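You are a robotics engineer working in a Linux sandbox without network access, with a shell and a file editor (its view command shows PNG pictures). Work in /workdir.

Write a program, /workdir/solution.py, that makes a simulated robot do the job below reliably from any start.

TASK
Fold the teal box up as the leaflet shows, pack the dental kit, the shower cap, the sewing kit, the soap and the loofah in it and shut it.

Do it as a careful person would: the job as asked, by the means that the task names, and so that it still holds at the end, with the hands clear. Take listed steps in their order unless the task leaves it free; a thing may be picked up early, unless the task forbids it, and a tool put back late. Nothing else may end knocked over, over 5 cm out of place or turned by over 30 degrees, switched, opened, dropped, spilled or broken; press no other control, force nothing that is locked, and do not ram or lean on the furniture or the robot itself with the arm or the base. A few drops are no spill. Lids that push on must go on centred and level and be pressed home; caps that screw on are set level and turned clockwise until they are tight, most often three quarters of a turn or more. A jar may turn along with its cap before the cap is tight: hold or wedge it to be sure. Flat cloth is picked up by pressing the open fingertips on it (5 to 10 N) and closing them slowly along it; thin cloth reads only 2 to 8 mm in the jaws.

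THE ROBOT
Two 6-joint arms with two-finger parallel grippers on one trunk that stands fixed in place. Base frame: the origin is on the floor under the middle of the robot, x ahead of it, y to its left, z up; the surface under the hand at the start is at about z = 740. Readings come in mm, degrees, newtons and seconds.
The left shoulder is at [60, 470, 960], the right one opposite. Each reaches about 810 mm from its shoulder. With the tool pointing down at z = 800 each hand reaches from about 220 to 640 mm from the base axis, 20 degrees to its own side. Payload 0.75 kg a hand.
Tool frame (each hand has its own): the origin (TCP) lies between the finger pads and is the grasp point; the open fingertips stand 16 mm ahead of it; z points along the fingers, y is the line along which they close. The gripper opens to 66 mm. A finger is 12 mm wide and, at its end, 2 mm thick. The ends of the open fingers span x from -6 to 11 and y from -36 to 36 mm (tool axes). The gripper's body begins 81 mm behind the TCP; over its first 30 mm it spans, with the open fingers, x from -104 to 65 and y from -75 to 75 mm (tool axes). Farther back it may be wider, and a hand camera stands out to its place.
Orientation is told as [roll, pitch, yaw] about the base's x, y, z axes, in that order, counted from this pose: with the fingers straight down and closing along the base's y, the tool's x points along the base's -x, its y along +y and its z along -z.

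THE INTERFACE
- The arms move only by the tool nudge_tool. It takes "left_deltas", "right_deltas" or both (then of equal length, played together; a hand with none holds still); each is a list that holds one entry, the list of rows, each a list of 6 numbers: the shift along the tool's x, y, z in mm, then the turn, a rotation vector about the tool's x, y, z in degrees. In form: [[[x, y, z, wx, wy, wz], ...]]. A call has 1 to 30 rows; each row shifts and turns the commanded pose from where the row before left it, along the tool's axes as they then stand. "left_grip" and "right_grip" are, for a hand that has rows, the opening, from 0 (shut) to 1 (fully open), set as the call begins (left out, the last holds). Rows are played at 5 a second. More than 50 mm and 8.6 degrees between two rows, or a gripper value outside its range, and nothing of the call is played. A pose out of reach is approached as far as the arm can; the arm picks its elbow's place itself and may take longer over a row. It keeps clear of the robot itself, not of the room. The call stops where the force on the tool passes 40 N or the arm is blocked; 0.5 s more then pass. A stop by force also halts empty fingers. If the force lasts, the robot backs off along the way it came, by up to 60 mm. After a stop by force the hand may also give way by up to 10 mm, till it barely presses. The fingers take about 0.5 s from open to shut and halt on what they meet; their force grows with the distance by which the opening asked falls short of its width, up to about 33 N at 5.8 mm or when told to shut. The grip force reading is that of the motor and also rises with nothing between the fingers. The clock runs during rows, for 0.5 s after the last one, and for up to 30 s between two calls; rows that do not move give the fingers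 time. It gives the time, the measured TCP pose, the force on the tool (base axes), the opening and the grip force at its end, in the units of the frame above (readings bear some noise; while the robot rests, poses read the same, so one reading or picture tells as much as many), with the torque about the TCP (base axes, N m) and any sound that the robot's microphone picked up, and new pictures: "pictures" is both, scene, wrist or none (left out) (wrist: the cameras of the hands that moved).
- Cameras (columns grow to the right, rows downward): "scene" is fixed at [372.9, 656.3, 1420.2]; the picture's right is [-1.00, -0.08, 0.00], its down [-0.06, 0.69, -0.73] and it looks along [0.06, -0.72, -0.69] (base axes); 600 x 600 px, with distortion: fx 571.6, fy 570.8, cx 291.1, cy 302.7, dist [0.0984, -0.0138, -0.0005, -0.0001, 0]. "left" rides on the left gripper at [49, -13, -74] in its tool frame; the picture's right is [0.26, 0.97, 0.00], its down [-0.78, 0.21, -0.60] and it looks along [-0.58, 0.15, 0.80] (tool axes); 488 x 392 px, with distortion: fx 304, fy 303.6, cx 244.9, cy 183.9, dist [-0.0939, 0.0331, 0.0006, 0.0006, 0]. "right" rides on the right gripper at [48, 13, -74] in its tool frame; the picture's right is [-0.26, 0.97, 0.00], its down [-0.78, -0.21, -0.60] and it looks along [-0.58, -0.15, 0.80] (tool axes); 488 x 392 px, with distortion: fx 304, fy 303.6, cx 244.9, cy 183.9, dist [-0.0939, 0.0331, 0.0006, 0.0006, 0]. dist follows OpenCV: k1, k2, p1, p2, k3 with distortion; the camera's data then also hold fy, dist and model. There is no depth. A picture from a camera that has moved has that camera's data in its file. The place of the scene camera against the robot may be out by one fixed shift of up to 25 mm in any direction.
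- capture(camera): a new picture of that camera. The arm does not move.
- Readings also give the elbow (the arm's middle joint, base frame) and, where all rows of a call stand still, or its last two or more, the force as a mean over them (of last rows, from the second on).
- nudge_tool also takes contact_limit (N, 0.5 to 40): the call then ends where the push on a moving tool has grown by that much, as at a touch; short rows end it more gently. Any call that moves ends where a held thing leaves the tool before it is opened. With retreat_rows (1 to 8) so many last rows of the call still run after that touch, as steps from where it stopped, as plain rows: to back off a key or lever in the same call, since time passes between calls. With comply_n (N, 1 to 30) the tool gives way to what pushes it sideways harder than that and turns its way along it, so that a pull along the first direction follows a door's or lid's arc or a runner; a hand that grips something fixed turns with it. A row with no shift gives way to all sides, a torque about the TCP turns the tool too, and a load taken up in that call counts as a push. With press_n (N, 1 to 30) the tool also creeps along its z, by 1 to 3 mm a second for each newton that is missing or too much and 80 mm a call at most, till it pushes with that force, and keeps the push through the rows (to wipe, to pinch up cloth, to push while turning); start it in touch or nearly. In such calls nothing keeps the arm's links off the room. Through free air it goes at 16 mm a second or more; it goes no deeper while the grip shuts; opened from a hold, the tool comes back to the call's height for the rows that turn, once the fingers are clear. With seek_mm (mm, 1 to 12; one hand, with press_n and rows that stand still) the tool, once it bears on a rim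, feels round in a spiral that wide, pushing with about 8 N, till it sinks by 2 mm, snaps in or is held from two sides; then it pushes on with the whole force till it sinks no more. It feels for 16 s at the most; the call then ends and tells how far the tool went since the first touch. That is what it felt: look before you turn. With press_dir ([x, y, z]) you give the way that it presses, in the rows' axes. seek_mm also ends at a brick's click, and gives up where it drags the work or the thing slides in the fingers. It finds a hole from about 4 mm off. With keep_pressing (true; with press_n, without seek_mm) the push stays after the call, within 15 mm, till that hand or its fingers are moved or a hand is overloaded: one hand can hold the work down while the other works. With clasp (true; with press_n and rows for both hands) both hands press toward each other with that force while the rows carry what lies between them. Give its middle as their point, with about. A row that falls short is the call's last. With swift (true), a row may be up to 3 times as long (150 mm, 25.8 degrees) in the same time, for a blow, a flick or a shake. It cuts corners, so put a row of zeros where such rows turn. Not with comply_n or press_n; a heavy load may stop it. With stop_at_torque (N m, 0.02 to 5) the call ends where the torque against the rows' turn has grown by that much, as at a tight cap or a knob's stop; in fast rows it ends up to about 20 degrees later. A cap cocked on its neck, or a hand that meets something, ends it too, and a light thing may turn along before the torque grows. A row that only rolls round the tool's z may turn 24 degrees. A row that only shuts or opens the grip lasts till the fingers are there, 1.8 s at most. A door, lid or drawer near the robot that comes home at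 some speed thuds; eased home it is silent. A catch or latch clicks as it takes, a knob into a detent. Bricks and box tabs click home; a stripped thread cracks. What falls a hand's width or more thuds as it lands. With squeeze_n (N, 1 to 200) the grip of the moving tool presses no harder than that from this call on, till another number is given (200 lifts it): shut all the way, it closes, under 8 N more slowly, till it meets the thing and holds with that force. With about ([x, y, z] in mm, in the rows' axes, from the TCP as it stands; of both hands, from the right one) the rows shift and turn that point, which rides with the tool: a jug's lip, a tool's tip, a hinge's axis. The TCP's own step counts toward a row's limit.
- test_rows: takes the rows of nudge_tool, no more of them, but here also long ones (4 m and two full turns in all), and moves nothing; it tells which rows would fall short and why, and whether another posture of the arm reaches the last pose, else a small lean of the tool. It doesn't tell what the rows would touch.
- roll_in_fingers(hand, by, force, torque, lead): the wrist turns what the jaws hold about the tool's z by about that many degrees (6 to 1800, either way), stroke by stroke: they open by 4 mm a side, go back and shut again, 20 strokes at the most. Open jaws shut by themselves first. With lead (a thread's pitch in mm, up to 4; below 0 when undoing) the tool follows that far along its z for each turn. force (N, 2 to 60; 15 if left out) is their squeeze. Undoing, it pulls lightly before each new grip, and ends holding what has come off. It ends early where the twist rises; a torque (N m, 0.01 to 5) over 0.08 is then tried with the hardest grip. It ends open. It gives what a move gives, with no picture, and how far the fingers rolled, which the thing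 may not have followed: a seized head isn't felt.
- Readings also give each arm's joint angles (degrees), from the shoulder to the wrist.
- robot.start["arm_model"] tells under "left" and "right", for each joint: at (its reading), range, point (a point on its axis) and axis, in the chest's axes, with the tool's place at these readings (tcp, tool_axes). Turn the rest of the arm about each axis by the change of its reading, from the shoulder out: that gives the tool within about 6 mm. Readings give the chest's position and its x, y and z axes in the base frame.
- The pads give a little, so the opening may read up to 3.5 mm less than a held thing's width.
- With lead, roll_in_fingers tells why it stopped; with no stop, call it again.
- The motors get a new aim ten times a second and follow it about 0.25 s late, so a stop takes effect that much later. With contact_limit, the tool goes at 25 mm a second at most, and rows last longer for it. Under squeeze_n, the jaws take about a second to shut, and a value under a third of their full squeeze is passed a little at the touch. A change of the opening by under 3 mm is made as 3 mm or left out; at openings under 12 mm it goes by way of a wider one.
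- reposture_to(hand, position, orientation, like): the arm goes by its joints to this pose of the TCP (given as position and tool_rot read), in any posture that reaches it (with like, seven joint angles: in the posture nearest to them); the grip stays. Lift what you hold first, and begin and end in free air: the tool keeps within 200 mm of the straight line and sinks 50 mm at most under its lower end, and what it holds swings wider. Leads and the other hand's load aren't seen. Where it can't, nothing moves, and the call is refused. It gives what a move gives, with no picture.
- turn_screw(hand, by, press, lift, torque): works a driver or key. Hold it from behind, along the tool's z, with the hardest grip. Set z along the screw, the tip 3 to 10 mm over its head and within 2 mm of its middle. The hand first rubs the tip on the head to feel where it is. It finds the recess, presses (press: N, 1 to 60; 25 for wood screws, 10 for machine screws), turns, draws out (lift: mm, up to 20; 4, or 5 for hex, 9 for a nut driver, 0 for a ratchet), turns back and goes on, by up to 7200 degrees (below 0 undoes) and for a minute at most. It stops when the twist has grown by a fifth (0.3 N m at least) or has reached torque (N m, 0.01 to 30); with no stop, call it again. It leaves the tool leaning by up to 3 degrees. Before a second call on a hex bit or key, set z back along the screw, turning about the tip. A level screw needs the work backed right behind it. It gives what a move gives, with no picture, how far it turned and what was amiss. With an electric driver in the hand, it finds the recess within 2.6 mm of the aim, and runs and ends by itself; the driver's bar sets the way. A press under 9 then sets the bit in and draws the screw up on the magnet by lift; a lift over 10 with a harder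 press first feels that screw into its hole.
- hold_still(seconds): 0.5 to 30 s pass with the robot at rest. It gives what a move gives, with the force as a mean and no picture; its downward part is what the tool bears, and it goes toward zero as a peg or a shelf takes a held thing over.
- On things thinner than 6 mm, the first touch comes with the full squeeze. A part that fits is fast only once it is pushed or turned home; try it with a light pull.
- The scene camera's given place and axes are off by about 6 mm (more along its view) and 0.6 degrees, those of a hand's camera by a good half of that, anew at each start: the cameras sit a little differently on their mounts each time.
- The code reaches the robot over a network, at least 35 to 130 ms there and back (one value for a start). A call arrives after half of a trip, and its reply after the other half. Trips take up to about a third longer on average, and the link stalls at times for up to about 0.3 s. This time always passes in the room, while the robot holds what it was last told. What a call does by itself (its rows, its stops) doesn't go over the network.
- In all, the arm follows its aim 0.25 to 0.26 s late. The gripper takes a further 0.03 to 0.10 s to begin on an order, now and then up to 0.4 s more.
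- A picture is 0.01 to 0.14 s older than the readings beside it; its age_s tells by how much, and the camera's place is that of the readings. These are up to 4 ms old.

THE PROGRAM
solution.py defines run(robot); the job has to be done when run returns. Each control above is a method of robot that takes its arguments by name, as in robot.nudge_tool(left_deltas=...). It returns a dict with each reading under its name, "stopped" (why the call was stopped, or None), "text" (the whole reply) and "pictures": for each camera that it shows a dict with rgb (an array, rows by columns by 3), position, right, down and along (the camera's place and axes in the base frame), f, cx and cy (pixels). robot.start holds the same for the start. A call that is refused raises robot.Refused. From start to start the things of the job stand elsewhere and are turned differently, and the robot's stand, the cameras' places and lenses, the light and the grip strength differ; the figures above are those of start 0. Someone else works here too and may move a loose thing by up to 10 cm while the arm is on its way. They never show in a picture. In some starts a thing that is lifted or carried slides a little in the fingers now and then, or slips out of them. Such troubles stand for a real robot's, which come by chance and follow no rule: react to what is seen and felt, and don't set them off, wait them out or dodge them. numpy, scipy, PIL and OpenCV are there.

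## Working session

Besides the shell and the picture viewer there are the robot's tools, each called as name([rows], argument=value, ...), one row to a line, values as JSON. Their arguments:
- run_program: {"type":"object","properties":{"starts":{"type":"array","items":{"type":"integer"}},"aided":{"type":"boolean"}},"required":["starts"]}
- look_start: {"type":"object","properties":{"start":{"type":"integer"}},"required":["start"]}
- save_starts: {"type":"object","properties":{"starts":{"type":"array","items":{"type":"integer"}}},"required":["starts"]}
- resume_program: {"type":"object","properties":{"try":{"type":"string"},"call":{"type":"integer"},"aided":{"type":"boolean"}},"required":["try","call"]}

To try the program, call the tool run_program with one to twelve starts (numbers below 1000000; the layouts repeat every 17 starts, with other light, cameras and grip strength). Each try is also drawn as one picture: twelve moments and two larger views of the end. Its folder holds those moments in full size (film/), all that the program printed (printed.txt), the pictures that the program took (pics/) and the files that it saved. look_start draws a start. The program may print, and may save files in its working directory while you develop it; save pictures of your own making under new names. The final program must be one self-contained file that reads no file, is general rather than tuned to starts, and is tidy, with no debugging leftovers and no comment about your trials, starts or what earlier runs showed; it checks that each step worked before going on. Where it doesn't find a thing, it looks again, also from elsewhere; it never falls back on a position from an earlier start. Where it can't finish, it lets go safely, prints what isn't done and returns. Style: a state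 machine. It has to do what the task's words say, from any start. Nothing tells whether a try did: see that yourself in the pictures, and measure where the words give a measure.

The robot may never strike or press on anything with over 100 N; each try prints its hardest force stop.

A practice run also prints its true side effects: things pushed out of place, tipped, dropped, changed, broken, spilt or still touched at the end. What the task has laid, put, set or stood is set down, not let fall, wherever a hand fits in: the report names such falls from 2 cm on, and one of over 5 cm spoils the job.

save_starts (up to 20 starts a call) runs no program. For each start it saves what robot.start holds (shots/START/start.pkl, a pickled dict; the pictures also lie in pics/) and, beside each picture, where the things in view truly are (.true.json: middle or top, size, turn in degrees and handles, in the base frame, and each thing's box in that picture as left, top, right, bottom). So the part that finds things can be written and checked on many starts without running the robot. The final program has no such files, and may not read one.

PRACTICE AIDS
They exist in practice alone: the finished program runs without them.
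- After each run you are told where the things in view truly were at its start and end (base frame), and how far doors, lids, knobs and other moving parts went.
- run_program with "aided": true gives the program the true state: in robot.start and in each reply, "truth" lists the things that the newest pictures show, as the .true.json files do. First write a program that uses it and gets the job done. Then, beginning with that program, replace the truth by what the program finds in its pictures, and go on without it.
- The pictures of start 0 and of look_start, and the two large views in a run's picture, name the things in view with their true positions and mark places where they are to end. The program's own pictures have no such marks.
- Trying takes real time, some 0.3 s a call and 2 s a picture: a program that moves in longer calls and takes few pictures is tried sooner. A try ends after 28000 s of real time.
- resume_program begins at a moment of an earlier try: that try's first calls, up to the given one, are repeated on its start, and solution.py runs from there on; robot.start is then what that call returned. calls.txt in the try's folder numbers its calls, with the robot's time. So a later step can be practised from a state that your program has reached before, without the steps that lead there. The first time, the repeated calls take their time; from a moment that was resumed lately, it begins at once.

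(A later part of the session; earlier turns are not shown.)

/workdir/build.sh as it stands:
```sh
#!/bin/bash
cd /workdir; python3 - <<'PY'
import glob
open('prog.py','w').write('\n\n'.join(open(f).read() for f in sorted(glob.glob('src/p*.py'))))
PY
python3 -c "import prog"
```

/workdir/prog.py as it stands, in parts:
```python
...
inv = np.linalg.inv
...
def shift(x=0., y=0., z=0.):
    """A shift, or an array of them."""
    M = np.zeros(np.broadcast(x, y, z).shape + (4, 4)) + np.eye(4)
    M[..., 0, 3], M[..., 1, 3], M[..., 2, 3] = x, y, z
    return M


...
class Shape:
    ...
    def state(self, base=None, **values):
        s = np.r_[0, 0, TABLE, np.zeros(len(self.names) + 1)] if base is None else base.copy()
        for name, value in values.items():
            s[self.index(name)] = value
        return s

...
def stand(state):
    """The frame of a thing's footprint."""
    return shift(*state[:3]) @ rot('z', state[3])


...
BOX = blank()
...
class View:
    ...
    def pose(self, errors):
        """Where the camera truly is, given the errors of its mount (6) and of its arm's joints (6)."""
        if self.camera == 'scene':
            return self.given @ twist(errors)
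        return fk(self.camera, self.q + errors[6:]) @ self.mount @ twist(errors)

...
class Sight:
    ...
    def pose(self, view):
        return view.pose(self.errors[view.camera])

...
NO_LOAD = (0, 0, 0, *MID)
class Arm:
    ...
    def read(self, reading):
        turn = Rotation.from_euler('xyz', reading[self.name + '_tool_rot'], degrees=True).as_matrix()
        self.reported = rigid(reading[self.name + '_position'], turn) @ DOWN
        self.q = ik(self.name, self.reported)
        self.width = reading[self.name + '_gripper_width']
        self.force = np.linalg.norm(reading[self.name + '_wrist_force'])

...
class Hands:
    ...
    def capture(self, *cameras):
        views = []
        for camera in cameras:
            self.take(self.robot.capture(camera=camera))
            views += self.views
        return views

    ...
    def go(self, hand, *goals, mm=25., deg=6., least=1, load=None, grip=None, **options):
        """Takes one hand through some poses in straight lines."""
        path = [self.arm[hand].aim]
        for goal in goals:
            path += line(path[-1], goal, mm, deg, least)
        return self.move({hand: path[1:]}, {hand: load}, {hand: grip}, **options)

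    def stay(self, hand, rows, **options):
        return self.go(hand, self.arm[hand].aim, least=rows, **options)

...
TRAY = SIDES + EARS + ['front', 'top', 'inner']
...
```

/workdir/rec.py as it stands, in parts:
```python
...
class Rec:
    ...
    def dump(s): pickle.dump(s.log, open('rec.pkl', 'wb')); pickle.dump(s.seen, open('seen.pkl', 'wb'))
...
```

```bash
cd /workdir && cat src/p1_geometry.py src/p2_shapes.py
```

```text
"""Folds the teal mailer box, packs the five sundries into it and shuts it.

Lengths are in mm, angles in degrees, forces in N. Poses are 4x4 matrices.
"""
import contextlib
import itertools
from collections import namedtuple

import cv2
import numpy as np
from scipy.ndimage import map_coordinates
from scipy.sparse import csgraph, csr_matrix
from scipy.spatial import cKDTree
from scipy.spatial.transform import Rotation

TABLE = 740.0
HANDS = ('left', 'right')
OTHER = {'left': 'right', 'right': 'left'}


class Failed(Exception):
    """A step did not work out."""


class Hopeless(Failed):
    """Trying again would not help."""


class Blocked(Failed):
    """A move was stopped or fell short."""


# ------------------------------------------------------------------ geometry

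inv = np.linalg.inv


def sind(a):
    return np.sin(np.radians(a))


def cosd(a):
    return np.cos(np.radians(a))


def atand(y, x):
    return np.degrees(np.arctan2(y, x))


def wrap(a):
    return (a + 180) % 360 - 180


def norm(v):
    return np.sqrt(np.einsum('...i,...i', v, v))


def grid(*axes):
    return np.stack(np.meshgrid(*axes, indexing='ij'), -1).reshape(-1, len(axes)).astype(float)


def rot(axis, deg):
    """A turn, or an array of them, about 'x', 'y' or 'z'."""
    i, j = {'x': (1, 2), 'y': (2, 0), 'z': (0, 1)}[axis]
    M = np.zeros(np.shape(deg) + (4, 4)) + np.eye(4)
    M[..., i, i] = M[..., j, j] = cosd(deg)
    M[..., j, i] = sind(deg)
    M[..., i, j] = -M[..., j, i]
    return M


def shift(x=0., y=0., z=0.):
    """A shift, or an array of them."""
    M = np.zeros(np.broadcast(x, y, z).shape + (4, 4)) + np.eye(4)
    M[..., 0, 3], M[..., 1, 3], M[..., 2, 3] = x, y, z
    return M


def rigid(position, axes):
    M = shift(*position)
    M[:3, :3] = axes
    return M


def twist(v):
    """The pose made of a shift and a rotation vector."""
    return rigid(v[:3], Rotation.from_rotvec(v[3:6], degrees=True).as_matrix())


def untwist(M):
    return np.r_[M[:3, 3], Rotation.from_matrix(M[:3, :3]).as_rotvec(degrees=True)]


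def apply(M, points):
    """Points taken through a pose, or through each of an array of poses."""
    return np.asarray(points, float) @ np.swapaxes(M[..., :3, :3], -1, -2) + (M[..., None, :3, 3] if M.ndim > 2 else M[:3, 3])


def line(A, B, mm=25., deg=6., least=1):
    """Poses from A (left out) to B in equal steps."""
    d = untwist(inv(A) @ B)
    n = max(least, int(np.ceil(max(norm(d[:3]) / mm, norm(d[3:]) / deg) - 1e-9)))
    return [A @ twist(d * (i + 1) / n) for i in range(n)]


def gap(balls, blocks):
    """The least distance between balls (centres, radii) and blocks (pose, half sizes)."""
    centres, radii = balls
    least = np.full(centres.shape[:-2], 99.)
    for pose, half in blocks:
        d = abs((centres - pose[:3, 3]) @ pose[:3, :3]) - half
        deepest = np.maximum(np.maximum(d[..., 0], d[..., 1]), d[..., 2])
        least = np.minimum(least, (np.where(deepest < 0, deepest, norm(np.maximum(d, 0))) - radii).min(-1))
    return least


# ------------------------------------------------------------------ the arms

SHOULDER = {'left': np.array([60., 470, 960]), 'right': np.array([60., -470, 960])}
UPPER_ARM, FOREARM, HAND, ELBOW_SET = 305.9, 300.0, 199.7, 11.3
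TIP, OPEN = 16.0, 66.0
DOWN = np.diag([-1., 1., -1., 1.])
DECK = (shift(-328, 0, 336), np.array([500., 1000, 500]))
COLUMN = (shift(z=500), np.array([80., 80, 500]))
PEDESTALS = [(shift(*at[:2], 900), np.array([110., 110, 250])) for at in SHOULDER.values()]
TABLE_TOP = (shift(z=TABLE - 500), np.array([2000., 2000, 500]))


def mirrored(balls, middle):
    return np.r_[balls, np.multiply(balls, [1, -1, 1, 1]), middle].astype(float)


# Balls (x, y, z, radius in the tool frame) over the hull that the robot keeps clear of itself.
HULL = mirrored([[0, 35, 3, 11], [15, 55, -13, 0], [24, 56, -45, 5], [-25, 55, -39, 3], [27, 69, -77, 0], [-17, 69, -74, 5],
                 [-3, 73, -91, 8], [0, 28, -90, 8], [0, 42, -35, 12], [54, 21, -84, 6]],
                [[-96, 0, -115, 21], [-60, 0, -125, 14], [-25, 0, -141, 11], [0, 0, -125, 20], [2, 0, -166, 34], [1, 0, -206, 30]])


def hand_balls(opening):
    """Balls over the hand itself at this opening."""
    w = opening / 2
    return mirrored([[0, w + 2, 7, 7], [0, w + 4, -12, 11], [0, w + 8, -35, 17], [0, w + 12, -58, 23], [0, 60, -90, 17],
                     [0, 28, -92, 18], [46, 13, -88, 19]],
                    [[-86, 0, -120, 28], [-45, 0, -125, 22], [0, 0, -125, 38], [0, 0, -165, 36], [0, 0, -205, 42]])


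def placed(balls, M):
    return apply(M, balls[:, :3]), balls[:, 3]


def solve(hand, M):
    """Joint angles, elbow and wrist for tool poses."""
    wrist = M[..., :3, 3] - HAND * M[..., :3, 2]
    w = wrist - SHOULDER[hand]
    head = np.arctan2(w[..., 1], w[..., 0])
    bend = np.arccos(np.clip((norm(w) ** 2 - UPPER_ARM ** 2 - FOREARM ** 2) / (2 * UPPER_ARM * FOREARM), -1, 1))
    up = np.arctan2(norm(w[..., :2]), w[..., 2]) - np.arctan2(FOREARM * np.sin(bend), UPPER_ARM + FOREARM * np.cos(bend))
    c, s = np.cos(head)[..., None], np.sin(head)[..., None]
    elbow = SHOULDER[hand] + UPPER_ARM * np.concatenate([np.sin(up)[..., None] * c, np.sin(up)[..., None] * s, np.cos(up)[..., None]], -1)
    out, Y = c * M[..., 0, :3] + s * M[..., 1, :3], c * M[..., 1, :3] - s * M[..., 0, :3]
    c, s = np.cos(up + bend)[..., None], np.sin(up + bend)[..., None]
    X, Z = c * out - s * M[..., 2, :3], s * out + c * M[..., 2, :3]
    q = np.stack([head, up, bend, np.arctan2(Y[..., 2], X[..., 2]), np.arccos(np.clip(Z[..., 2], -1, 1)), np.arctan2(Z[..., 1], -Z[..., 0])], -1)
    return np.degrees(q) + [0, -ELBOW_SET, ELBOW_SET, 0, 0, 0], elbow, wrist


def ik(hand, M):
    return solve(hand, M)[0]


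def links(hand, q):
    """The frames of waist, elbow, forearm, wrist and tool at these joint angles."""
    q = np.moveaxis(np.asarray(q, float), -1, 0)
    waist = shift(*SHOULDER[hand]) @ rot('z', q[0])
    elbow = waist @ rot('y', q[1] + ELBOW_SET) @ shift(z=UPPER_ARM)
    fore = elbow @ rot('y', q[2] - ELBOW_SET) @ shift(z=FOREARM) @ rot('z', q[3])
    wrist = fore @ rot('y', q[4])
    return waist, elbow, fore, wrist, wrist @ rot('z', q[5]) @ shift(z=HAND)


def fk(hand, q):
    return links(hand, q)[-1]


def arm_balls(hand, M, balls=HULL):
    """Balls over hand, forearm and upper arm."""
    _, elbow, wrist = solve(hand, M)
    t = np.arange(1, 7)[:, None] / 6
    fore = wrist[..., None, :] + t * (elbow - wrist)[..., None, :]
    upper = elbow[..., None, :] + t[:4] * (SHOULDER[hand] - elbow)[..., None, :]
    return np.concatenate([apply(M, balls[:, :3]), fore, upper], -2), np.r_[balls[:, 3], [33] * 5, 48, [38] * 4]


def reach(hand, M):
    """The room (about mm) left to the ends of the joints and to the robot's deck."""
    q, _, wrist = solve(hand, M)
    span = norm(wrist - SHOULDER[hand])
    joints = np.minimum.reduce([596 - span, span - 170, 3 * (67.5 - q[..., 1]), 3 * (150 - abs(q[..., 3])),
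                                3 * (121 - q[..., 4]), 3 * (q[..., 4] - 12), 3 * (167 - abs(q[..., 5]))])
    return np.minimum(joints + 10, gap(placed(HULL, M), [DECK, *PEDESTALS]))


def unbroken(hand, paths):
    """Whether the joints can follow these paths without a jump."""
    return (abs(np.diff(ik(hand, paths), axis=-2)) < 90).all((-1, -2))


def apart(first, second):
    """The room between two sets of balls, less what the robot keeps between its arms."""
    (A, a), (B, b) = first, second
    return (norm(A[..., :, None, :] - B[..., None, :, :]) - a[:, None] - b).min((-1, -2)) - 10
# ------------------------------------------------------------------ the things

class Shape:
    """Convex slabs on hinges. Each part: (parent, hinge point and heading, outline when all lie flat).

    A state holds x, y, z, yaw, the tilt about the first hinge, and one angle for each hinged part.
    """
    BARE_EDGES = True

    def __init__(self, paint, thick, parts):
        self.paint, self.thick, self.names = paint, thick, list(parts)
        self.parents = [self.names.index(p) if p else None for p, _, _ in parts.values()]
        self.hinges = np.array([shift(x, y, thick / 2) @ rot('z', a) for _, (x, y, a), _ in parts.values()])
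        self.unhinge = inv(self.hinges)
        self.outlines = [cv2.convexHull(np.float32(o))[:, 0].astype(float) for _, _, o in parts.values()]
        self.sides = np.zeros((len(parts), max(map(len, self.outlines)), 3))
        rim = []
        for k, outline in enumerate(self.outlines):
            for i, (a, b) in enumerate(zip(outline, np.roll(outline, -1, 0))):
                length = norm(b - a)
                out = np.array([b[1] - a[1], a[0] - b[0]]) / length
                self.sides[k, i] = *out, -out @ a
                n = int((length - 4) / min(8, np.ptp(outline, axis=0).max() / 12))
                rim += [[k, *(a + (b - a) * t), z, *out, 0] for t in (np.arange(n) + 1) / (n + 1) for z in (0, thick)]
        rim = np.array(rim)
        self.part, self.rim, self.outward = rim[:, 0].astype(int), rim[:, 1:4], rim[:, 4:]

    def index(self, name):
        """Where a state holds this value or the angle of this part."""
        return (['x', 'y', 'z', 'yaw', 'tilt'] + self.names[1:]).index(name)

    def state(self, base=None, **values):
        s = np.r_[0, 0, TABLE, np.zeros(len(self.names) + 1)] if base is None else base.copy()
        for name, value in values.items():
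            s[self.index(name)] = value
        return s

    def modes(self, **sigmas):
        """Ways in which a state may be off, each by its own amount."""
        return [self.state(0 * self.state(), **{name: sigma}) for name, sigma in sigmas.items()]

    def frames(self, state):
        """For each part, the pose that takes it from the flat pattern to its place."""
        F = self.hinges @ rot('y', -state[4:]) @ self.unhinge
        F[0] = stand(state) @ F[0]
        for k, parent in enumerate(self.parents[1:], 1):
            F[k] = F[parent] @ F[k]
        return F

    def crease(self, state, name):
        """The frame of a part's crease: on the parent's lower face, x across it and out, z up."""
        k = self.names.index(name)
        return self.frames(state)[self.parents[k]] @ self.hinges[k] @ shift(z=-self.thick / 2)

    def blocks(self, state, skip=()):
        return [(F @ shift(*(o.min(0) + o.max(0)) / 2, self.thick / 2), np.r_[np.ptp(o, axis=0), self.thick] / 2)
                for F, o, name in zip(self.frames(state), self.outlines, self.names) if name not in skip]

    def rim_points(self, frames):
        return np.einsum('nij,nj->ni', frames[self.part, :3, :3], self.rim) + frames[self.part, :3, 3]

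    def covers(self, frames, eye, rays):
        """Which of the rays from the eye meet the shape."""
        start = np.einsum('kji,kj->ki', frames[:, :3, :3], eye - frames[:, :3, 3])[:, None]
        way = rays @ frames[:, :3, :3]
        far = (self.thick / 2 - start[..., 2:]) / (way[..., 2:] + 1e-12)
        hit = start + far * way
        hit[..., 2] = 1
        return (((hit @ np.swapaxes(self.sides, 1, 2)).max(-1) <= 0) & (far[..., 0] > 0)).any(0)

    def silhouette(self, frames, eye):
        """The rim points at which the eye sees the paint end: their numbers, and the way out across the line of sight."""
        R, points = frames[self.part, :3, :3], self.rim_points(frames)
        side, face = np.einsum('nij,nj->ni', R, self.outward), R[..., 2] * np.sign(self.rim[:, 2:] - 1e-3)
        sight = points - eye
        n = np.flatnonzero((((sight * side).sum(1) > 0) | self.BARE_EDGES) != ((sight * face).sum(1) > 0))
        out = np.cross(np.cross(side[n], face[n]), sight[n])
        out *= (np.sign((out * (side if self.BARE_EDGES else side + face)[n]).sum(1)) / (norm(out) + 1e-9))[:, None]
        free = ~self.covers(frames, eye, sight[n] + 4 * out)
        return n[free], out[free]


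def stand(state):
    """The frame of a thing's footprint."""
    return shift(*state[:3]) @ rot('z', state[3])


def unplaced(state):
    """A state in the frame of its own footprint."""
    return np.r_[np.zeros(4), state[4:]]


def span(x, y0, y1, x1=None):
    """An outline from y0 to y1 that reaches x to both sides (x1 at the far end)."""
    return [(-x, y0), (x, y0), (x1 or x, y1), (-(x1 or x), y1)]


class Cuboid(Shape):
    BARE_EDGES = False

    def __init__(self, paint, length, width, height):
        super().__init__(paint, height, {'body': (None, (0, 0, 0), span(length / 2, -width / 2, width / 2))})
        self.size = np.array([length, width, height], float)


def blank():
    """The box's pattern: x to the right, y toward the lid, the origin under the middle of the base."""
    parts = {'base': (None, (0, 86.5, -90), span(101.5, -86.5, 86.5)),
             'front': ('base', (0, -86.5, -90), span(101.5, -86.5, -137.6)),
             'top': ('front', (0, -137.6, -90), span(98.5, -137.6, -144.4)),
             'inner': ('top', (0, -144.4, -90), span(98.5, -144.4, -194.3, 96.5)),
             'back': ('base', (0, 86.5, 90), span(101.5, 86.5, 137.6)),
             'lid': ('back', (0, 137.6, 90), span(97.5, 137.6, 300.7)),
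             'flap': ('lid', (0, 300.7, 90), span(92, 300.7, 344, 80))}
    for name, s in (('right', 1), ('left', -1)):
        parts[name] = ('base', (101.5 * s, 0, 90 - 90 * s), [(x * s, y) for x in (101.5, 153) for y in (-83, 83)])
        for end, e in (('front', -1), ('back', 1)):
            outline = ((104.5, 83), (151, 83), (151, 122), (141, 143), (104.5, 143))
            parts[f'{name}_{end}_ear'] = (name, (101.5 * s, 83 * e, 90 * e), [(x * s, y * e) for x, y in outline])
        outline = ((97, 143), (105, 144), (118, 156), (131, 173), (140.3, 190), (140.3, 277), (97, 294.5))
        parts[f'{name}_wing'] = ('lid', (97 * s, 233, 90 - 90 * s), [(x * s, y) for x, y in outline])
    return Shape(Paint(183, 22, .22), 3., parts)


def bends(state, locked):
    """The ways in which the creases of the box in this state may be off."""
    bent = {name: 8 for name in BOX.names[1:]
            if name not in locked and abs(state[BOX.index(name.split('_')[0] if 'ear' in name else name)]) > 5}
    linked = []
    if 20 < state[BOX.index('top')] + state[BOX.index('inner')] < 140:
        linked.append(BOX.modes(top=15, inner=-15))
    if state[4]:
        linked.append(BOX.modes(tilt=bent.pop('back', 8), back=8))
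    elif 'back' in bent:
        bent.setdefault('lid', 3)
    return BOX.modes(**bent) + list(map(sum, linked))


# A hue, how far it may be off, and the least saturation.
Paint = namedtuple('Paint', 'hue slack saturation')

BOX = blank()
BOARD = Cuboid(None, 180, 240, 8)
ITEMS = {'dental kit': Cuboid(Paint(219, 16, .3), 150, 28, 20),
         'shower cap': Cuboid(Paint(346, 22, .2), 50, 46, 20),
         'sewing kit': Cuboid(Paint(270, 25, .2), 56, 40, 17),
         'soap': Cuboid(Paint(103, 30, .22), 54, 40, 19),
         'loofah': Cuboid(Paint(30, 14, .55), 56, 38, 22)}

# The leaflet's face, with points on it that lie in its teal drawings and between them.
LEAFLET_FACE = shift(y=-96.5) @ rot('x', 60)
LEAFLET_PAINT = Paint(165, 42, .1)
LEAFLET_INK = [(x + d, y) for x, y in ((-101, 48), (101, 30), (101, 62), (-152, 142), (-54, 130), (52, 126), (152, 143),
                                       (-152, 218), (-52, 227), (52, 226), (152, 228)) for d in (-14, 14)]
LEAFLET_PAPER = [(x, y) for x in (-180, -25, 40, 170) for y in (25, 70)] + [(x, y) for x in (-100, 0, 100) for y in (115, 190, 280)]


def leaflet_blocks(pose, slack):
    return [(pose @ LEAFLET_FACE @ shift(y=150), np.array([210., 150, 0]) + slack),
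            (pose @ shift(y=55, z=130), np.array([210., 42, 130]) + slack)]
```

```bash
cd /workdir && cat src/p3_vision.py; cat flow.sh brief.sh calls.sh st.sh sh.py bg.sh; cat dream.py; nproc; free -g
```

```text
# ------------------------------------------------------------------ seeing

class View:
    """A picture freed of its lens's distortion."""

    def __init__(self, camera, picture, arm=None):
        self.camera = camera
        self.K = np.array([[picture['f'], 0, picture['cx']], [0, picture.get('fy', picture['f']), picture['cy']], [0, 0, 1.]])
        rgb = cv2.undistort(np.ascontiguousarray(picture['rgb']), self.K, np.array(picture.get('dist', np.zeros(5)), float))
        self.rgb = cv2.GaussianBlur(rgb.astype(np.float32), (0, 0), .7)
        self.given = rigid(picture['position'], np.column_stack([picture[k] for k in ('right', 'down', 'along')]))
        if arm:
            self.q, self.mount = arm.q, inv(arm.reported) @ self.given
        self.maps = {}

    def pose(self, errors):
        """Where the camera truly is, given the errors of its mount (6) and of its arm's joints (6)."""
        if self.camera == 'scene':
            return self.given @ twist(errors)
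        return fk(self.camera, self.q + errors[6:]) @ self.mount @ twist(errors)

    def project(self, pose, points):
        p = (points - pose[:3, 3]) @ (pose[:3, :3] @ self.K.T)
        return p[..., :2] / np.maximum(p[..., 2:], 1e-3)

    def painted(self, paint):
        """How strongly each pixel shows the paint, and its verdict: 1 this paint, -1 another, 0 too dark to tell."""
        if paint not in self.maps:
            hue, saturation, value = cv2.split(cv2.cvtColor(self.rgb, cv2.COLOR_RGB2HSV))
            warm = self.rgb[..., 0] - self.rgb[..., 2]
            coloured = saturation * value > .25 * value + 5
            if paint is None:
                strength, mine = -value, (value < 110) & (warm > .22 * value + 2)
            else:
                strength = self.rgb @ np.float32(cosd(paint.hue - np.array([0, 120, 240])) * 2 / 3)
                mine = (abs(wrap(hue - paint.hue)) < paint.slack) & (saturation * value > paint.saturation * value + 4)
            other = (value > 110) | (warm > .2 * value + 2) | coloured
            self.maps[paint] = strength, np.where(mine, 1, -1. * other).astype(np.float32)
        return self.maps[paint]

    def edges(self, paint, pose, points, out, search):
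        """The paint's borders near these silhouette points: which have one, where it is, and its normal (shorter from close by)."""
        strength, verdict = self.painted(paint)
        at = self.project(pose, points)
        normal = self.project(pose, points + .1 * out) - at
        coarse = np.clip(300 / norm(points - pose[:3, 3]), 1, 3)[:, None]
        normal *= coarse / (norm(normal)[:, None] + 1e-9)
        steps = np.arange(-search - 3, search + 3.1, .5)
        n = np.flatnonzero(((at > 0) & (at < verdict.shape[::-1])).all(1))
        x, y = np.moveaxis(at[n, None] + steps[:, None] * normal[n, None], -1, 0)
        s, v = map_coordinates(strength, [y, x], order=1), map_coordinates(verdict, [y, x], order=0)
        fall = s[:, 4:-8] - s[:, 8:-4]
        good = (v[:, :-12] > 0) & (v[:, 12:] < 0) & (fall > 6)
        good[:, 1:-1] &= (fall[:, 1:-1] >= fall[:, :-2]) & (fall[:, 1:-1] >= fall[:, 2:])
        good[:, [0, -1]] = False
        k = np.where(good, fall / (1 + abs(steps[6:-6]) / search), 0).argmax(1)
        found = np.flatnonzero(k)
        n, k = n[found], k[found]
        a, b, c = (fall[found, k + i] for i in (-1, 0, 1))
        offset = steps[k + 6] + .25 * (a - c) / (a - 2 * b + c - 1e-6)
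        return n, at[n] + offset[:, None] * normal[n], normal[n] / coarse[n] ** 2


class Sight:
    """Finds things in views, and the errors of the cameras' places along with them."""
    MOUNT, JOINTS, STAND = [4, 4, 7, .4, .4, .4], [1.5, .5, .5, 2, 2, 2], [15, 15, 15, .7, .7, .7]
    PRIOR = {'left': np.r_[MOUNT, JOINTS], 'right': np.r_[MOUNT, JOINTS], 'scene': np.array(STAND)}

    def __init__(self):
        self.errors = {camera: 0. * prior for camera, prior in self.PRIOR.items()}

    def pose(self, view):
        return view.pose(self.errors[view.camera])

    def match(self, paint, views, samples, state, radius, turn, step):
        """Tries places around a state; samples(eye) gives points that should show the paint and points that should not."""
        best = None
        for step in (step, step / 3):
            size = max(norm(np.concatenate(samples(state, self.pose(views[0])[:3, 3]))[:, :2] - state[:2]).mean(), step)
            turns = np.linspace(-turn, turn, 2 * int(np.ceil(np.radians(turn) * size / step)) + 1)
            shifts = np.c_[grid(*[np.arange(-(radius // step), radius // step + 1) * step] * 2, [0])]
            score = np.zeros((len(turns), len(shifts)), np.float32)
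            for view in views:
                pose = self.pose(view)
                blur = .4 * step * view.K[0, 0] / max(norm(state[:3] - pose[:3, 3]), 250)
                verdict = cv2.GaussianBlur(view.painted(paint)[1], (0, 0), blur)
                P = pose[:3, :3] @ view.K.T
                moved = np.float32((shifts + state[:3] - pose[:3, 3]) @ P)
                for sign, points in zip((1, -1), samples(state, pose[:3, 3])):
                    points = points[::1 + len(points) // 60] - state[:3]
                    for i, turned in enumerate(np.float32(apply(rot('z', turns), points) @ P)):
                        x, y, z = (moved[:, None, k] + turned[:, k] for k in range(3))
                        z = np.maximum(z, 1e-3)
                        score[i] += sign * cv2.remap(verdict, x / z, y / z, cv2.INTER_NEAREST).mean(1)
            i, j = np.unravel_index(score.argmax(), score.shape)
            state, best = state.copy(), score[i, j]
            state[:2] += shifts[j, :2]
            state[3] += turns[i]
            radius, turn = step, min(turn, np.degrees(step / size))
        return state, best

    def find(self, shape, views, state, radius, turn, step):
        """The rough place of a shape within this radius and turn of a state, and how well it matches."""
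        def samples(s, eye):
            frames = shape.frames(s)
            n, out = shape.silhouette(frames, eye)
            points = shape.rim_points(frames)[n]
            return points - .8 * step * out, points + .8 * step * out
        return self.match(shape.paint, views, samples, state, radius, turn, step)

    def find_leaflet(self, views, state, radius, turn):
        face = [apply(LEAFLET_FACE, np.c_[p, np.zeros(len(p))]) for p in (LEAFLET_INK, LEAFLET_PAPER)]
        return self.match(LEAFLET_PAINT, views, lambda s, eye: [apply(stand(s), p) for p in face], state, radius, turn, 9)

    def fit(self, shape, views, state, modes, searches, calibrate=False):
        """Fits a shape's silhouettes to the pictures, changing its state along the given modes.

        Gives the state, the share of each mode's uncertainty that remains, and the number of rim points that agree.
        """
        cameras = list(self.errors) if calibrate else []
        z = np.concatenate([np.zeros(len(modes))] + [self.errors[c] / self.PRIOR[c] for c in cameras])
        cuts = np.cumsum([len(modes)] + [len(self.errors[c]) for c in cameras])

        def model(z):
            parts = np.split(z, cuts)
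            errors = {**self.errors, **{c: e * self.PRIOR[c] for c, e in zip(cameras, parts[1:])}}
            frames = shape.frames(state + parts[0] @ modes)
            return frames, shape.rim_points(frames), [view.pose(errors[view.camera]) for view in views], errors

        def misses(z):
            _, points, poses, _ = model(z)
            return np.concatenate([((view.project(pose, points[n]) - at) * normal).sum(1)
                                   for view, pose, (n, at, normal) in zip(views, poses, seen)])

        for search in searches:
            frames, points, poses, _ = model(z)
            seen = []
            for view, pose in zip(views, poses):
                n, out = shape.silhouette(frames, pose[:3, 3])
                found, at, normal = view.edges(shape.paint, pose, points[n], out, search)
                seen.append((n[found], at, normal))
            r = misses(z)
            J = np.column_stack([(misses(z + dz) - r) / .01 for dz in .01 * np.eye(len(z))])
            step = 0 * z
            for _ in range(6):
                weight = .3 / (1 + ((r + J @ step) / max(search / 4, .7)) ** 2) / max(search / 4, 1)
                H = J.T @ (weight[:, None] * J) + np.eye(len(z))
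                step = -np.linalg.solve(H, J.T @ (weight * r) + z)
            z = z + step
        self.errors = model(z)[3]
        return state + z[:len(modes)] @ modes, np.sqrt(np.diag(inv(H)))[:len(modes)], int((abs(r + J @ step) < 1.5).sum())

    def follow(self, shape, views, state, radius, turn, bends=[]):
        """Where a shape is now: near its last place, unless it fits clearly better elsewhere within the radius."""
        step = min(14, shape.outlines[0].max() / 3)
        fits = [self.fit(shape, views, guess, shape.modes(x=8, y=8, yaw=4) + bends, (24, 16, 10, 6, 4, 3))
                for guess in (state, self.find(shape, views, state, radius, turn, step)[0])]
        near, far = self.agreement(shape, views, [f[0] for f in fits])
        return fits[int(far > near + max(.03 * abs(near), 2))]

    def agreement(self, shape, views, states):
        """For each state, the pixels of the shape's paint that it covers, less those of other colours."""
        scores = np.zeros(len(states))
        for view in views:
            pose, verdict = self.pose(view), view.painted(shape.paint)[1][2::6, 2::6]
            y, x = np.nonzero(verdict)
            rays = np.c_[6 * x + 2, 6 * y + 2, np.ones(len(x))] @ (pose[:3, :3] @ inv(view.K)).T
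            weight = np.clip((pose[2, 3] - TABLE - 50) / 220, .2, 1) ** 2
            scores += [weight * verdict[y, x] @ shape.covers(shape.frames(s), pose[:3, 3], rays) for s in states]
        return scores
#!/bin/bash
# flow.sh NNN : one paragraph for each start of a run
for d in /workdir/runs/$1*; do echo "## $(basename $d)"; grep -v -E '^      [0-9]|^   see|^      STOP' $d/out.txt | sed -E 's/^== ([0-9]+) t[0-9]+ real[0-9]+ (fold )?/\1:/; s/ (left|right) margin /(\1 /; s/\((l|r)[a-z]+ ([0-9]+)/(\1\2)/; s/ \(the readings are.*//; s/; the commanded pose.*//; s/the force on the tool passed its limit at/F/; s/right_/r/g; s/left_/l/g; s/front_ear/fe/g; s/back_ear/be/g; s/move_box/mv/; s/^Not done.*/GAVE UP/' | cut -c1-160 | tr '\n' ' '; echo; done
#!/bin/bash
# brief.sh run : states, troubles and the last sighting of each state
grep -v '^      [0-9]' /workdir/runs/$1/out.txt | sed -e 's/np.float64//g; s/array//g; s/  */ /g' | awk '/^ see [0-9]+ box/{last=$0; next} {if(last!="")print last; last=""; print} END{if(last!="")print last}' | cut -c1-${2:-200}
#!/bin/bash
# calls.sh run from to [drop-regex]: the moves between two call numbers
awk -v a=$2 -v b=$3 '/^      [0-9]/{n=$1} n>=a && n<=b' /workdir/runs/$1/out.txt | sed -E -e 's/  */ /g' -e "s/ (${4:-zzz})=[-0-9/]+//g" | cut -c1-220
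#!/bin/bash
# st.sh run a b [drop]: worker's moves only
./calls.sh $1 $2 $3 "${4:-R|L|rbe|lbe}" | sed -E 's/(g[0-9]+) [LR]\[[^g]*g[0-9]+/\1/; s/ [0-9]+,[-0-9]+,74[0-2]\/[-0-9]+\/0//; s/ \(the readings.*//; s/box \[[^]]*\] //; s/ [lr]fe=(8[6-9]|9[0-2])( |$)/\2/g; s/ [lr]fe=(8[6-9]|9[0-2])( |$)/\2/g' | cut -c1-150
import rec, sys, numpy as np
from prog import *
L = rec.load(sys.argv[1], False); lines = {int(l.split()[0]): l for l in open(f'/workdir/runs/{sys.argv[1]}/out.txt') if l.startswith('      ') and l.split()[0].isdigit()}
import re
for l in L:
    if int(sys.argv[2]) <= l[0] <= int(sys.argv[3]) and l[0] in lines:
        T = {t['name'].replace('teal box ', ''): t for t in l[3].get('truth') or []}
        b = T.get('teal box'); F = inv(shift(*b['centre'][:2], 740) @ rot('z', b['yaw']))
        if 'lid' not in T: continue
        p = apply(F, T['lid']['pivot']); m = re.findall(r'[LR]\[.*?g\d+', lines[l[0]])
        print(l[0], *m[:2 if '-h' in sys.argv else 1], '%d,%d/%d/%d' % (*b['centre'][:2], b['yaw'], b['tilt']), 'ba=%.0f' % atand(p[2] - 1.5, p[1] - 86.5), *['%s=%.1f' % (s, T[k]['now']) for s, k in (('li', 'lid'), ('fl', 'lid flap'), ('rw', 'right lid wing'), ('lw', 'left lid wing')) if k in T], *[x for x in l[3]['text'].split('\n') if 'heard' in x])
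#!/bin/bash
# bg.sh layouts... : dream in the background (2 at a time) from a frozen copy; results in /workdir/dream.txt
mkdir -p /tmp/dr && cp /workdir/{prog,dream,fake,world}.py /workdir/layouts.pkl /tmp/dr/ && cd /tmp/dr || exit 1
export OMP_NUM_THREADS=1 OPENBLAS_NUM_THREADS=1
echo "$@" | tr ' ' '\n' | nohup nice -n 19 xargs -P ${P:-2} -n 1 python3 dream.py > /workdir/dream.txt 2>&1 &
[ -n "$WAIT" ] && wait && cat /workdir/dream.txt
"""The state machine on a kinematic robot with ideal perception and ideal folds."""
import sys, time, pickle, traceback
import prog
from prog import *
from fake import Fake
from world import BOX as BX, BOARD as BD, LEAF
np.set_printoptions(precision=0, suppress=True, linewidth=200)
LAY = pickle.load(open('layouts.pkl', 'rb'))
Arm.setpoint = lambda s, M, load: M
Hands.capture = lambda s, *c: (setattr(s.robot, 'pics', s.robot.pics + len(c)), [])[1]
Sight.fit = lambda s, shape, views, state, *a: (state, 0, 999)
Sight.follow = lambda s, shape, views, state, *a: (state.copy(), 0, 999)
Sight.agreement = lambda s, shape, views, states: np.zeros(len(states))
class Robot(Fake):
    pics = 0
    def nudge_tool(s, **k):
        r = super().nudge_tool(**k)
        for h in HANDS:
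            if k.get(h + '_grip') == 0:
                s.w[h] = 2.5
                if k.get('squeeze_n') == ITEM_SQUEEZE:
                    it = min(s.job.items.values(), key=lambda i: norm(i.state[:3] - s.cmd[h][:3, 3]))
                    s.w[h] = it.shape.size[int(abs(stand(it.state)[:3, 1] @ s.cmd[h][:3, 1]) > .7)] - 2
            s.low = min(getattr(s, 'low', 99), reach(h, s.cmd[h]))
        s.clicks = 1
        return dict(s.reply(), text='click')
class Dream(Job):
    def survey(s):
        n = s.n; s.box = BOX.state(x=BX[n][0], y=BX[n][1], yaw=BX[n][2]); s.board = BOARD.state(x=BD[n][0], y=BD[n][1], yaw=BD[n][2])
        for name, shape in ITEMS.items():
            t = LAY[n][1].get(name)
            if t: s.items[name] = Item(shape, shape.state(x=t['centre'][0], y=t['centre'][1], z=748, yaw=t['yaw']))
            else: s.done.add(name); s.say('NO ' + name)
        s.furnish(np.array([*LEAF[n][:2], TABLE, LEAF[n][2]]))
        return s.choose
    def say(s, t): s.log.append(t)
    def push_board(s, goal, tol): s.say('board%s' % (goal - s.board[:2])); super().push_board(goal, tol); s.say('left%.0f' % norm(goal - s.board[:2]))
    def slide_along(s, hand, path, press, push):
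        super().slide_along(hand, path, press, push); s.say('%s:%s%.0f' % ('drag' if press > 5 else 'push', hand[0], np.degrees(np.arccos(-path[0][2, 2]))))
        if press < 5:
            d = path[-1][:2, 3] - path[0][:2, 3]; d *= 1 - 12 / norm(d); s.board[:2] += d
            for it in s.items.values(): it.state[:2] += d
    def move_box(s):
        r = super().move_box(); s.say('->%s' % s.box[[0, 1, 3, 4]]); return r
    def fold(s):
        s.say('%s:%s%.0f' % (''.join(w[0] for w in s.step.name.split('_')), s.plan.hand[0].upper(), s.plan.margin)); return super().fold()
    def put(s, n, way):
        super().put(n, way); s.say(n[:2] + ':' + way.hand[0] + '%.0f' % np.degrees(np.arccos(-way.grip[2, 2] * .99999)) + ('' if in_box(s.items[n], s.box) else '~'))
    def pinch_along(s, hand, path): s.say(hand[0] + '>'); super().pinch_along(hand, path)
    def recover(s, t): s.say('TROUBLE(%s)' % t); return super().recover(t)
if __name__ == '__main__':
    import io, contextlib
    for n in map(int, sys.argv[1:]):
        r = Robot(n); t = time.time(); j = Dream(r); r.job = j; j.n = n; j.log = []
        try:
            with contextlib.redirect_stdout(io.StringIO()): j.run()
        except Exception: traceback.print_exc()
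        print(n, ' '.join(j.log).replace('. ', ' ').replace('.]', ']').replace('  ', ' '), '| DONE' if 'shut' in j.done else '| FAIL', 'sim %.0f calls %d pics %d cpu %.0f low %.0f' % (r.t, r.calls // 2, r.pics, time.time() - t, r.low), flush=True)
2
               total        used        free      shared  buff/cache   available
Mem:               3           0           3           0           0           3
Swap:              0           0           0
```

```bash
cd /workdir && ls runs | tail -12; tail -32 runs/070_start4/out.txt | cut -c1-200
```

```text
065_start2
066_start0
066_start15
066_start2
066_start4
067_start0
067_start15
067_start4
067_start7
068_start4
069_start4
070_start4
== 600 t1006 real0 fold shut left margin 25
      601 L[-17 243 171] e[-2 0 -4] F[10 2 -2] g66 R[44 -89 86] e[-1 -7 -2] F[0 -1 2] g0 335,-6,741/-43/0 fr=90 to=92 in=87 fl=58 R=91 rfe=90 rbe=90 rw=97 lw=87
   see 605 box [329.6  -4.1 316.3   0. ] err [-5.4  1.9] -0.7 tilt 0 moved 2 fr=90/90 to=90/92 in=90/87 ba=32/33 fl=58/58 R=90/91 rfe=90/90 rbe=90/90 rw=95/97 L=90/89 lfe=90/90 lbe=90/87 lw=89/87
      606 R[44 -84 58] e[-1 -1 0] F[0 -5 4] g0 335,-6,741/-43/0 fr=90 to=92 in=87 fl=58 R=91 rfe=90 rbe=90 rw=97 lw=87
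      607 R[45 -84 55] e[0 -2 -3] F[-1 -2 18] g0 335,-6,741/-43/0 fr=90 to=92 in=87 fl=58 R=91 rfe=90 rbe=90 rw=97 lw=87
      609 L[155 -1 173] e[-1 2 -1] F[-2 8 0] g66 R[-171 -60 55] e[-2 0 -3] F[-2 2 18] g0 335,-6,741/-43/0 fr=90 to=92 in=87 fl=58 R=91 rfe=90 rbe=90 rw=97 lw=87
      610 L[156 0 95] e[-1 2 0] F[0 -1 3] g66 R[-171 -60 55] e[-2 0 -4] F[-2 0 18] g0 335,-6,741/-43/0 fr=89 to=91 in=88 ba=33 fl=58 R=91 rw=97 lw=87
      611 L[-141 -1 139] e[2 -1 0] F[4 7 0] g66 R[-170 -60 55] e[-1 0 -4] F[-5 0 22] g0 335,-6,741/-43/0 fr=90 to=90 in=89 li=52 fl=58 R=91 rw=97 L=89 lw=87
      612 L[-122 4 126] e[1 2 0] F[-5 -8 -1] g66 R[-170 -59 55] e[-1 1 -4] F[0 -2 18] g0 335,-6,741/-43/0 fr=90 to=90 in=90 li=61 fl=68 R=91 rw=97 L=89 lw=87
      613 L[-123 3 113] e[0 2 -4] F[1 9 2] g58 R[-170 -59 55] e[-1 1 -4] F[-1 1 21] g0 335,-6,741/-43/0 fr=90 to=90 in=90 li=68 fl=86 R=91 rw=97 L=89 lw=88
      614 L[-122 2 105] e[-2 3 -5] F[-1 10 4] g50 R[-171 -59 55] e[-2 1 -4] F[2 0 21] g0 336,-6,741/-43/0 fr=89 to=90 in=89 li=71 fl=109 R=91 rw=96 L=89 lw=88
      615 L[-120 -2 103] e[4 -1 2] F[-1 10 3] g50 R[-171 -59 55] e[-2 1 -4] F[3 0 20] g0 336,-6,741/-43/0 fr=89 to=90 in=89 li=70 fl=115 R=91 rw=96 L=89 lw=88
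      616 L[-124 -3 90] e[3 -1 0] F[0 9 3] g50 R[-171 -59 55] e[-2 1 -4] F[2 0 23] g0 336,-6,741/-43/0 fr=89 to=90 in=89 li=75 fl=115 R=91 rw=96 L=89 lw=88
      617 L[-129 -5 70] e[3 -1 2] F[2 10 3] g50 R[-171 -59 55] e[-2 1 -4] F[2 0 21] g0 336,-6,741/-43/0 fr=89 to=90 in=89 li=82 fl=117 R=91 rw=96 L=89 lw=88
      618 L[-140 -8 70] e[2 -5 2] F[-5 -10 -2] g66 R[-171 -59 55] e[-2 1 -4] F[-4 0 21] g0 336,-6,741/-43/0 fr=90 to=90 in=89 li=83 fl=94 R=91 rw=96 L=89 lw=88
      619 L[-148 -3 67] e[1 -4 1] F[-5 -9 -3] g66 R[-171 -59 55] e[-2 1 -4] F[-3 -1 21] g0 336,-6,741/-43/0 fr=90 to=90 in=89 li=87 fl=92 R=91 rw=96 L=89 lw=88
      620 L[-151 2 61] e[-2 1 2] F[0 1 4] g66 R[-171 -59 55] e[-1 1 -4] F[-4 0 21] g0 336,-6,741/-43/0 fr=90 to=90 in=89 li=92 fl=88 R=91 rw=96 L=89 lw=88
      621 L[-151 2 60] e[-2 1 2] F[0 0 4] g66 R[-171 -59 55] e[-1 1 -4] F[-2 1 20] g0 336,-6,741/-43/0 fr=90 to=90 in=89 li=92 fl=88 R=91 rw=96 L=89 lw=88
      622 R[-170 -59 55] e[-1 1 -3] F[-3 2 2] g0 336,-6,741/-43/0 fr=89 to=90 in=89 li=92 fl=88 R=91 rw=96 L=89 lw=88
      623 R[-198 -90 145] e[-1 -2 1] F[0 -1 -5] g0 334,-47,741/-42/0 fr=89 to=88 in=91 ba=88 li=95 fl=85 L=90 lfe=90 lbe=90 lw=88
      624 L[-151 2 68] e[-2 1 2] F[-1 -2 -5] g66 334,-47,741/-42/0 fr=89 to=88 in=91 ba=88 li=95 fl=85 L=90 lfe=90 lbe=90 lw=88
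      625 L[-152 0 148] e[-2 -1 0] F[-1 1 -5] g66 334,-47,741/-42/0 fr=89 to=88 in=91 li=95 fl=85 R=91 rw=96 L=90 lw=88
      626 L[-162 4 151] e[-1 4 -2] F[7 -2 -2] g66 R[107 -116 216] e[-1 -4 -2] F[-2 -8 0] g66 334,-47,741/-42/0 fr=89 to=88 in=91 li=95 R=91 rw=96 L=90 lfe=90 lbe=90 lw=88
   see 629 box [335.8 -39.7 318.3   0. ] err [1.8 7.3] 0.3 tilt 0 moved 37 fr=90/89 to=90/88 in=90/91 ba=96/88 li=85/95 fl=83/85 R=90/91 rfe=90/90 rbe=90/90 rw=92/96 L=90/90 lfe=90/90 lbe=90/90 lw=92/
== 629 t1050 real69 finish
      630 L[-311 449 172] e[0 3 -2] F[-4 -5 0] g66 R[356 -306 174] e[2 -5 0] F[6 4 0] g66 334,-47,741/-42/0 fr=89 to=88 in=91 fl=85 R=91 rw=96
The box is folded, packed and shut.
== end 631 t1058 real73 ['back', 'dental kit', 'flap', 'front', 'inner', 'left', 'left_back_ear', 'left_front_ear', 'left_wing', 'loofah', 'right', 'right_back_ear', 'right_front_ear', 'right_wing', '
```

```bash
cd /workdir && cat > patch1.py <<'EOF'
s.box = BOX.state(s.box, **dict.fromkeys(TRAY, 90))
def let_go(hand, s=s):
    arm = s.hands.arm[hand]
    print('HOLD', np.round(inv(stand(s.box)) @ arm.pose(), 2).tolist())
    s.hands.stay(hand, 4, load=NO_LOAD)
    s.hands.capture('left', 'right')
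    for k in range(9):
        s.hands.go(hand, shift(z=3) @ arm.aim, mm=3)
        if k in (3, 8): s.hands.capture('left', 'right')
    s.hands.go(hand, arm.aim @ shift(z=-45), mm=10)
s.let_go = let_go
EOF
python3 - <<'EOF'
import json
json.dump({"troubles": 3, "folds": 2, "real": 3000, "resume": ["067_start4/job600"], "patch": "exec(open('/workdir/patch1.py').read())"}, open('/workdir/cfg.json','w'))
EOF
./build.sh; cat solution.py; ./bg.sh 10 11 12 16 13 0 7
```

```text
import os, sys
os.environ['OMP_NUM_THREADS'] = os.environ['OPENBLAS_NUM_THREADS'] = '1'
sys.path.insert(0, '/workdir')
from devjob import run
```

resume_program(try="067_start4", call=600, aided=true)

```text
start 4: the program ran to its end; ended at 1006 s after 0 calls; force stops 0; side effects: none; picture: runs/071_start4/film.png
truly, at the start (base frame, mm): teal box middle [421.0, 94.0, 741.0], turned 26.0 degrees; dental kit middle [503.0, -210.0, 758.0], turned -2.0 degrees; teal box inside top [420.0, 96.0, 743.0], turned 26.0 degrees; shower cap middle [453.0, -291.0, 758.0], turned -2.0 degrees; sewing kit middle [549.0, -293.0, 756.0], turned -2.0 degrees; soap middle [451.0, -379.0, 757.0], turned -2.0 degrees; loofah middle [547.0, -381.0, 759.0], turned -2.0 degrees; sundries board middle [501.0, -302.0, 744.0], turned -2.0 degrees; teal box left side middle [307.0, 37.0, 741.0], turned to 0.0 degrees (shut 90.0, open 0.0); teal box left front ear middle [357.0, -63.0, 741.0], turned to -0.0 degrees (shut 90.0, open 0.0); teal box front wall middle [471.0, -6.0, 741.0], turned to -0.0 degrees (shut 90.0, open 0.0); teal box wall top middle [484.0, -32.0, 741.0], turned to -0.0 degrees (shut 90.0, open 0.0); teal box left back ear middle [257.0, 138.0, 741.0], turned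 to 0.0 degrees (shut 90.0, open 0.0); teal box inner wall middle [496.0, -58.0, 741.0], turned to -0.0 degrees (shut 90.0, open 0.0); teal box back wall middle [371.0, 195.0, 741.0], turned to -0.0 degrees (shut 90.0, open 0.0); teal box right side middle [535.0, 151.0, 741.0], turned to 0.0 degrees (shut 90.0, open 0.0)
truly, at the end (base frame, mm): teal box middle [335.0, -6.0, 741.0], turned -43.0 degrees; dental kit middle [374.0, 40.0, 753.0], turned 136.0 degrees; teal box inside top [337.0, -5.0, 743.0], turned -43.0 degrees; shower cap middle [277.0, -5.0, 753.0], turned -43.0 degrees; sewing kit middle [323.0, 33.0, 751.0], turned -44.0 degrees; soap middle [376.0, -20.0, 752.0], turned 137.0 degrees; loofah middle [337.0, -55.0, 754.0], turned 137.0 degrees; teal box right lid wing middle [535.0, 67.0, 831.0], turned to 97.1 degrees (shut 90.0, open 0.0); teal box lid middle [472.0, 138.0, 813.0], turned to -0.9 degrees (shut 90.0, open 0.0); teal box lid flap middle [519.0, 187.0, 878.0], turned to 58.4 degrees (shut 90.0, open 0.0); teal box right back ear middle [445.0, 4.0, 766.0], turned to 90.1 degrees (shut 90.0, open 0.0); teal box back wall middle [410.0, 72.0, 756.0], turned to 33.2 degrees (shut 90.0, open 0.0); teal box left lid wing middle [395.0, 199.0, 832.0], turned to 87.3 degrees (shut 90.0, open 0.0); teal box wall top middle [278.0, -67.0, 792.0], turned to 91.8 degrees (shut 90.0, open 0.0); teal box right side middle [409.0, -76.0, 767.0], turned to 91.0 degrees (shut 90.0, open 0.0); teal box left back ear middle [340.0, 105.0, 767.0], turned to 87.4 degrees (shut 90.0, open 0.0)
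truly, parts that move: teal box left side turns from 90 (shut) to 0 (open) degrees: 0 at the start, 0 to 0 on the way, 0 at the end; teal box left front ear turns from 90 (shut) to 0 (open) degrees: -0 at the start, -0 to -0 on the way, -0 at the end; teal box front wall turns from 90 (shut) to 0 (open) degrees: -0 at the start, -0 to -0 on the way, -0 at the end; teal box wall top turns from 90 (shut) to 0 (open) degrees: -0 at the start, -0 to 91.8 on the way, 91.8 at the end; teal box left back ear turns from 90 (shut) to 0 (open) degrees: 0 at the start, 0 to 87.4 on the way, 87.4 at the end; teal box inner wall turns from 90 (shut) to 0 (open) degrees: -0 at the start, -0 to -0 on the way, -0 at the end; teal box back wall turns from 90 (shut) to 0 (open) degrees: -0 at the start, -0 to 33.2 on the way, 33.2 at the end; teal box right side turns from 90 (shut) to 0 (open) degrees: 0 at the start, 0 to 91 on the way, 91 at the end
```

```bash
cd /workdir && cat runs/071_start4/out.txt | tail
```

```text
  File "/workdir/devjob.py", line 76, in run
    try: Dev(r).run()
         ~~~~~~~~~~^^
  File "/workdir/devjob.py", line 64, in run
    if n in ('choose', 'pack'): s.save()
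                                ~~~~~~^^
  File "/workdir/devjob.py", line 59, in save
    pickle.dump(d, open('job%d.pkl' % s.r.calls, 'wb')); h.robot, h.move, h.views, h.readings = keep
    ~~~~~~~~~~~^^^^^^^^^^^^^^^^^^^^^^^^^^^^^^^^^^^^^^^^
_pickle.PicklingError: Can't pickle <function let_go at 0x7f0a793699e0>: attribute lookup let_go on devjob failed
```

```bash
cd /workdir && sed -i 's/def let_go(hand, s=s)/def let_go(s, hand)/; s/^s.let_go = let_go/Job.let_go = let_go/' patch1.py
```

```text
(no output)
```

resume_program(try="067_start4", call=600, aided=true)

```text
start 4: the program ran to its end; ended at 1075 s after 62 calls; force stops 0; side effects: none; picture: runs/072_start4/film.png
truly, at the start (base frame, mm): teal box middle [421.0, 94.0, 741.0], turned 26.0 degrees; dental kit middle [503.0, -210.0, 758.0], turned -2.0 degrees; teal box inside top [420.0, 96.0, 743.0], turned 26.0 degrees; shower cap middle [453.0, -291.0, 758.0], turned -2.0 degrees; sewing kit middle [549.0, -293.0, 756.0], turned -2.0 degrees; soap middle [451.0, -379.0, 757.0], turned -2.0 degrees; loofah middle [547.0, -381.0, 759.0], turned -2.0 degrees; sundries board middle [501.0, -302.0, 744.0], turned -2.0 degrees; teal box left side middle [307.0, 37.0, 741.0], turned to 0.0 degrees (shut 90.0, open 0.0); teal box left front ear middle [357.0, -63.0, 741.0], turned to -0.0 degrees (shut 90.0, open 0.0); teal box front wall middle [471.0, -6.0, 741.0], turned to -0.0 degrees (shut 90.0, open 0.0); teal box wall top middle [484.0, -32.0, 741.0], turned to -0.0 degrees (shut 90.0, open 0.0); teal box left back ear middle [257.0, 138.0, 741.0], turned to 0.0 degrees (shut 90.0, open 0.0); teal box inner wall middle [496.0, -58.0, 741.0], turned to -0.0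 degrees (shut 90.0, open 0.0); teal box back wall middle [371.0, 195.0, 741.0], turned to -0.0 degrees (shut 90.0, open 0.0); teal box right side middle [535.0, 151.0, 741.0], turned to 0.0 degrees (shut 90.0, open 0.0)
truly, at the end (base frame, mm): teal box middle [337.0, -45.0, 741.0], turned -44.0 degrees; sundries board middle [501.0, -302.0, 744.0], turned -2.0 degrees; teal box right side middle [410.0, -115.0, 767.0], turned to 91.0 degrees (shut 90.0, open 0.0); teal box right lid wing middle [409.0, -108.0, 769.0], turned to 95.7 degrees (shut 90.0, open 0.0); teal box wall top middle [279.0, -105.0, 793.0], turned to 85.6 degrees (shut 90.0, open 0.0); teal box front wall middle [277.0, -107.0, 767.0], turned to 89.5 degrees (shut 90.0, open 0.0); teal box inner wall middle [282.0, -102.0, 768.0], turned to 93.6 degrees (shut 90.0, open 0.0); teal box lid flap middle [285.0, -99.0, 765.0], turned to 85.1 degrees (shut 90.0, open 0.0)
truly, parts that move: teal box left side turns from 90 (shut) to 0 (open) degrees: 0 at the start, 0 to 89.7 on the way, 89.7 at the end; teal box left front ear turns from 90 (shut) to 0 (open) degrees: -0 at the start, -0 to -0 on the way, -0 at the end; teal box front wall turns from 90 (shut) to 0 (open) degrees: -0 at the start, -0 to 90.1 on the way, 89.5 at the end; teal box wall top turns from 90 (shut) to 0 (open) degrees: -0 at the start, -0 to 92.1 on the way, 85.6 at the end; teal box left back ear turns from 90 (shut) to 0 (open) degrees: 0 at the start, 0 to 89.5 on the way, 89.5 at the end; teal box inner wall turns from 90 (shut) to 0 (open) degrees: -0 at the start, -0 to 93.6 on the way, 93.6 at the end; teal box back wall turns from 90 (shut) to 0 (open) degrees: -0 at the start, -0 to 87.7 on the way, 87.7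 at the end; teal box right side turns from 90 (shut) to 0 (open) degrees: 0 at the start, 0 to 91 on the way, 91 at the end
```

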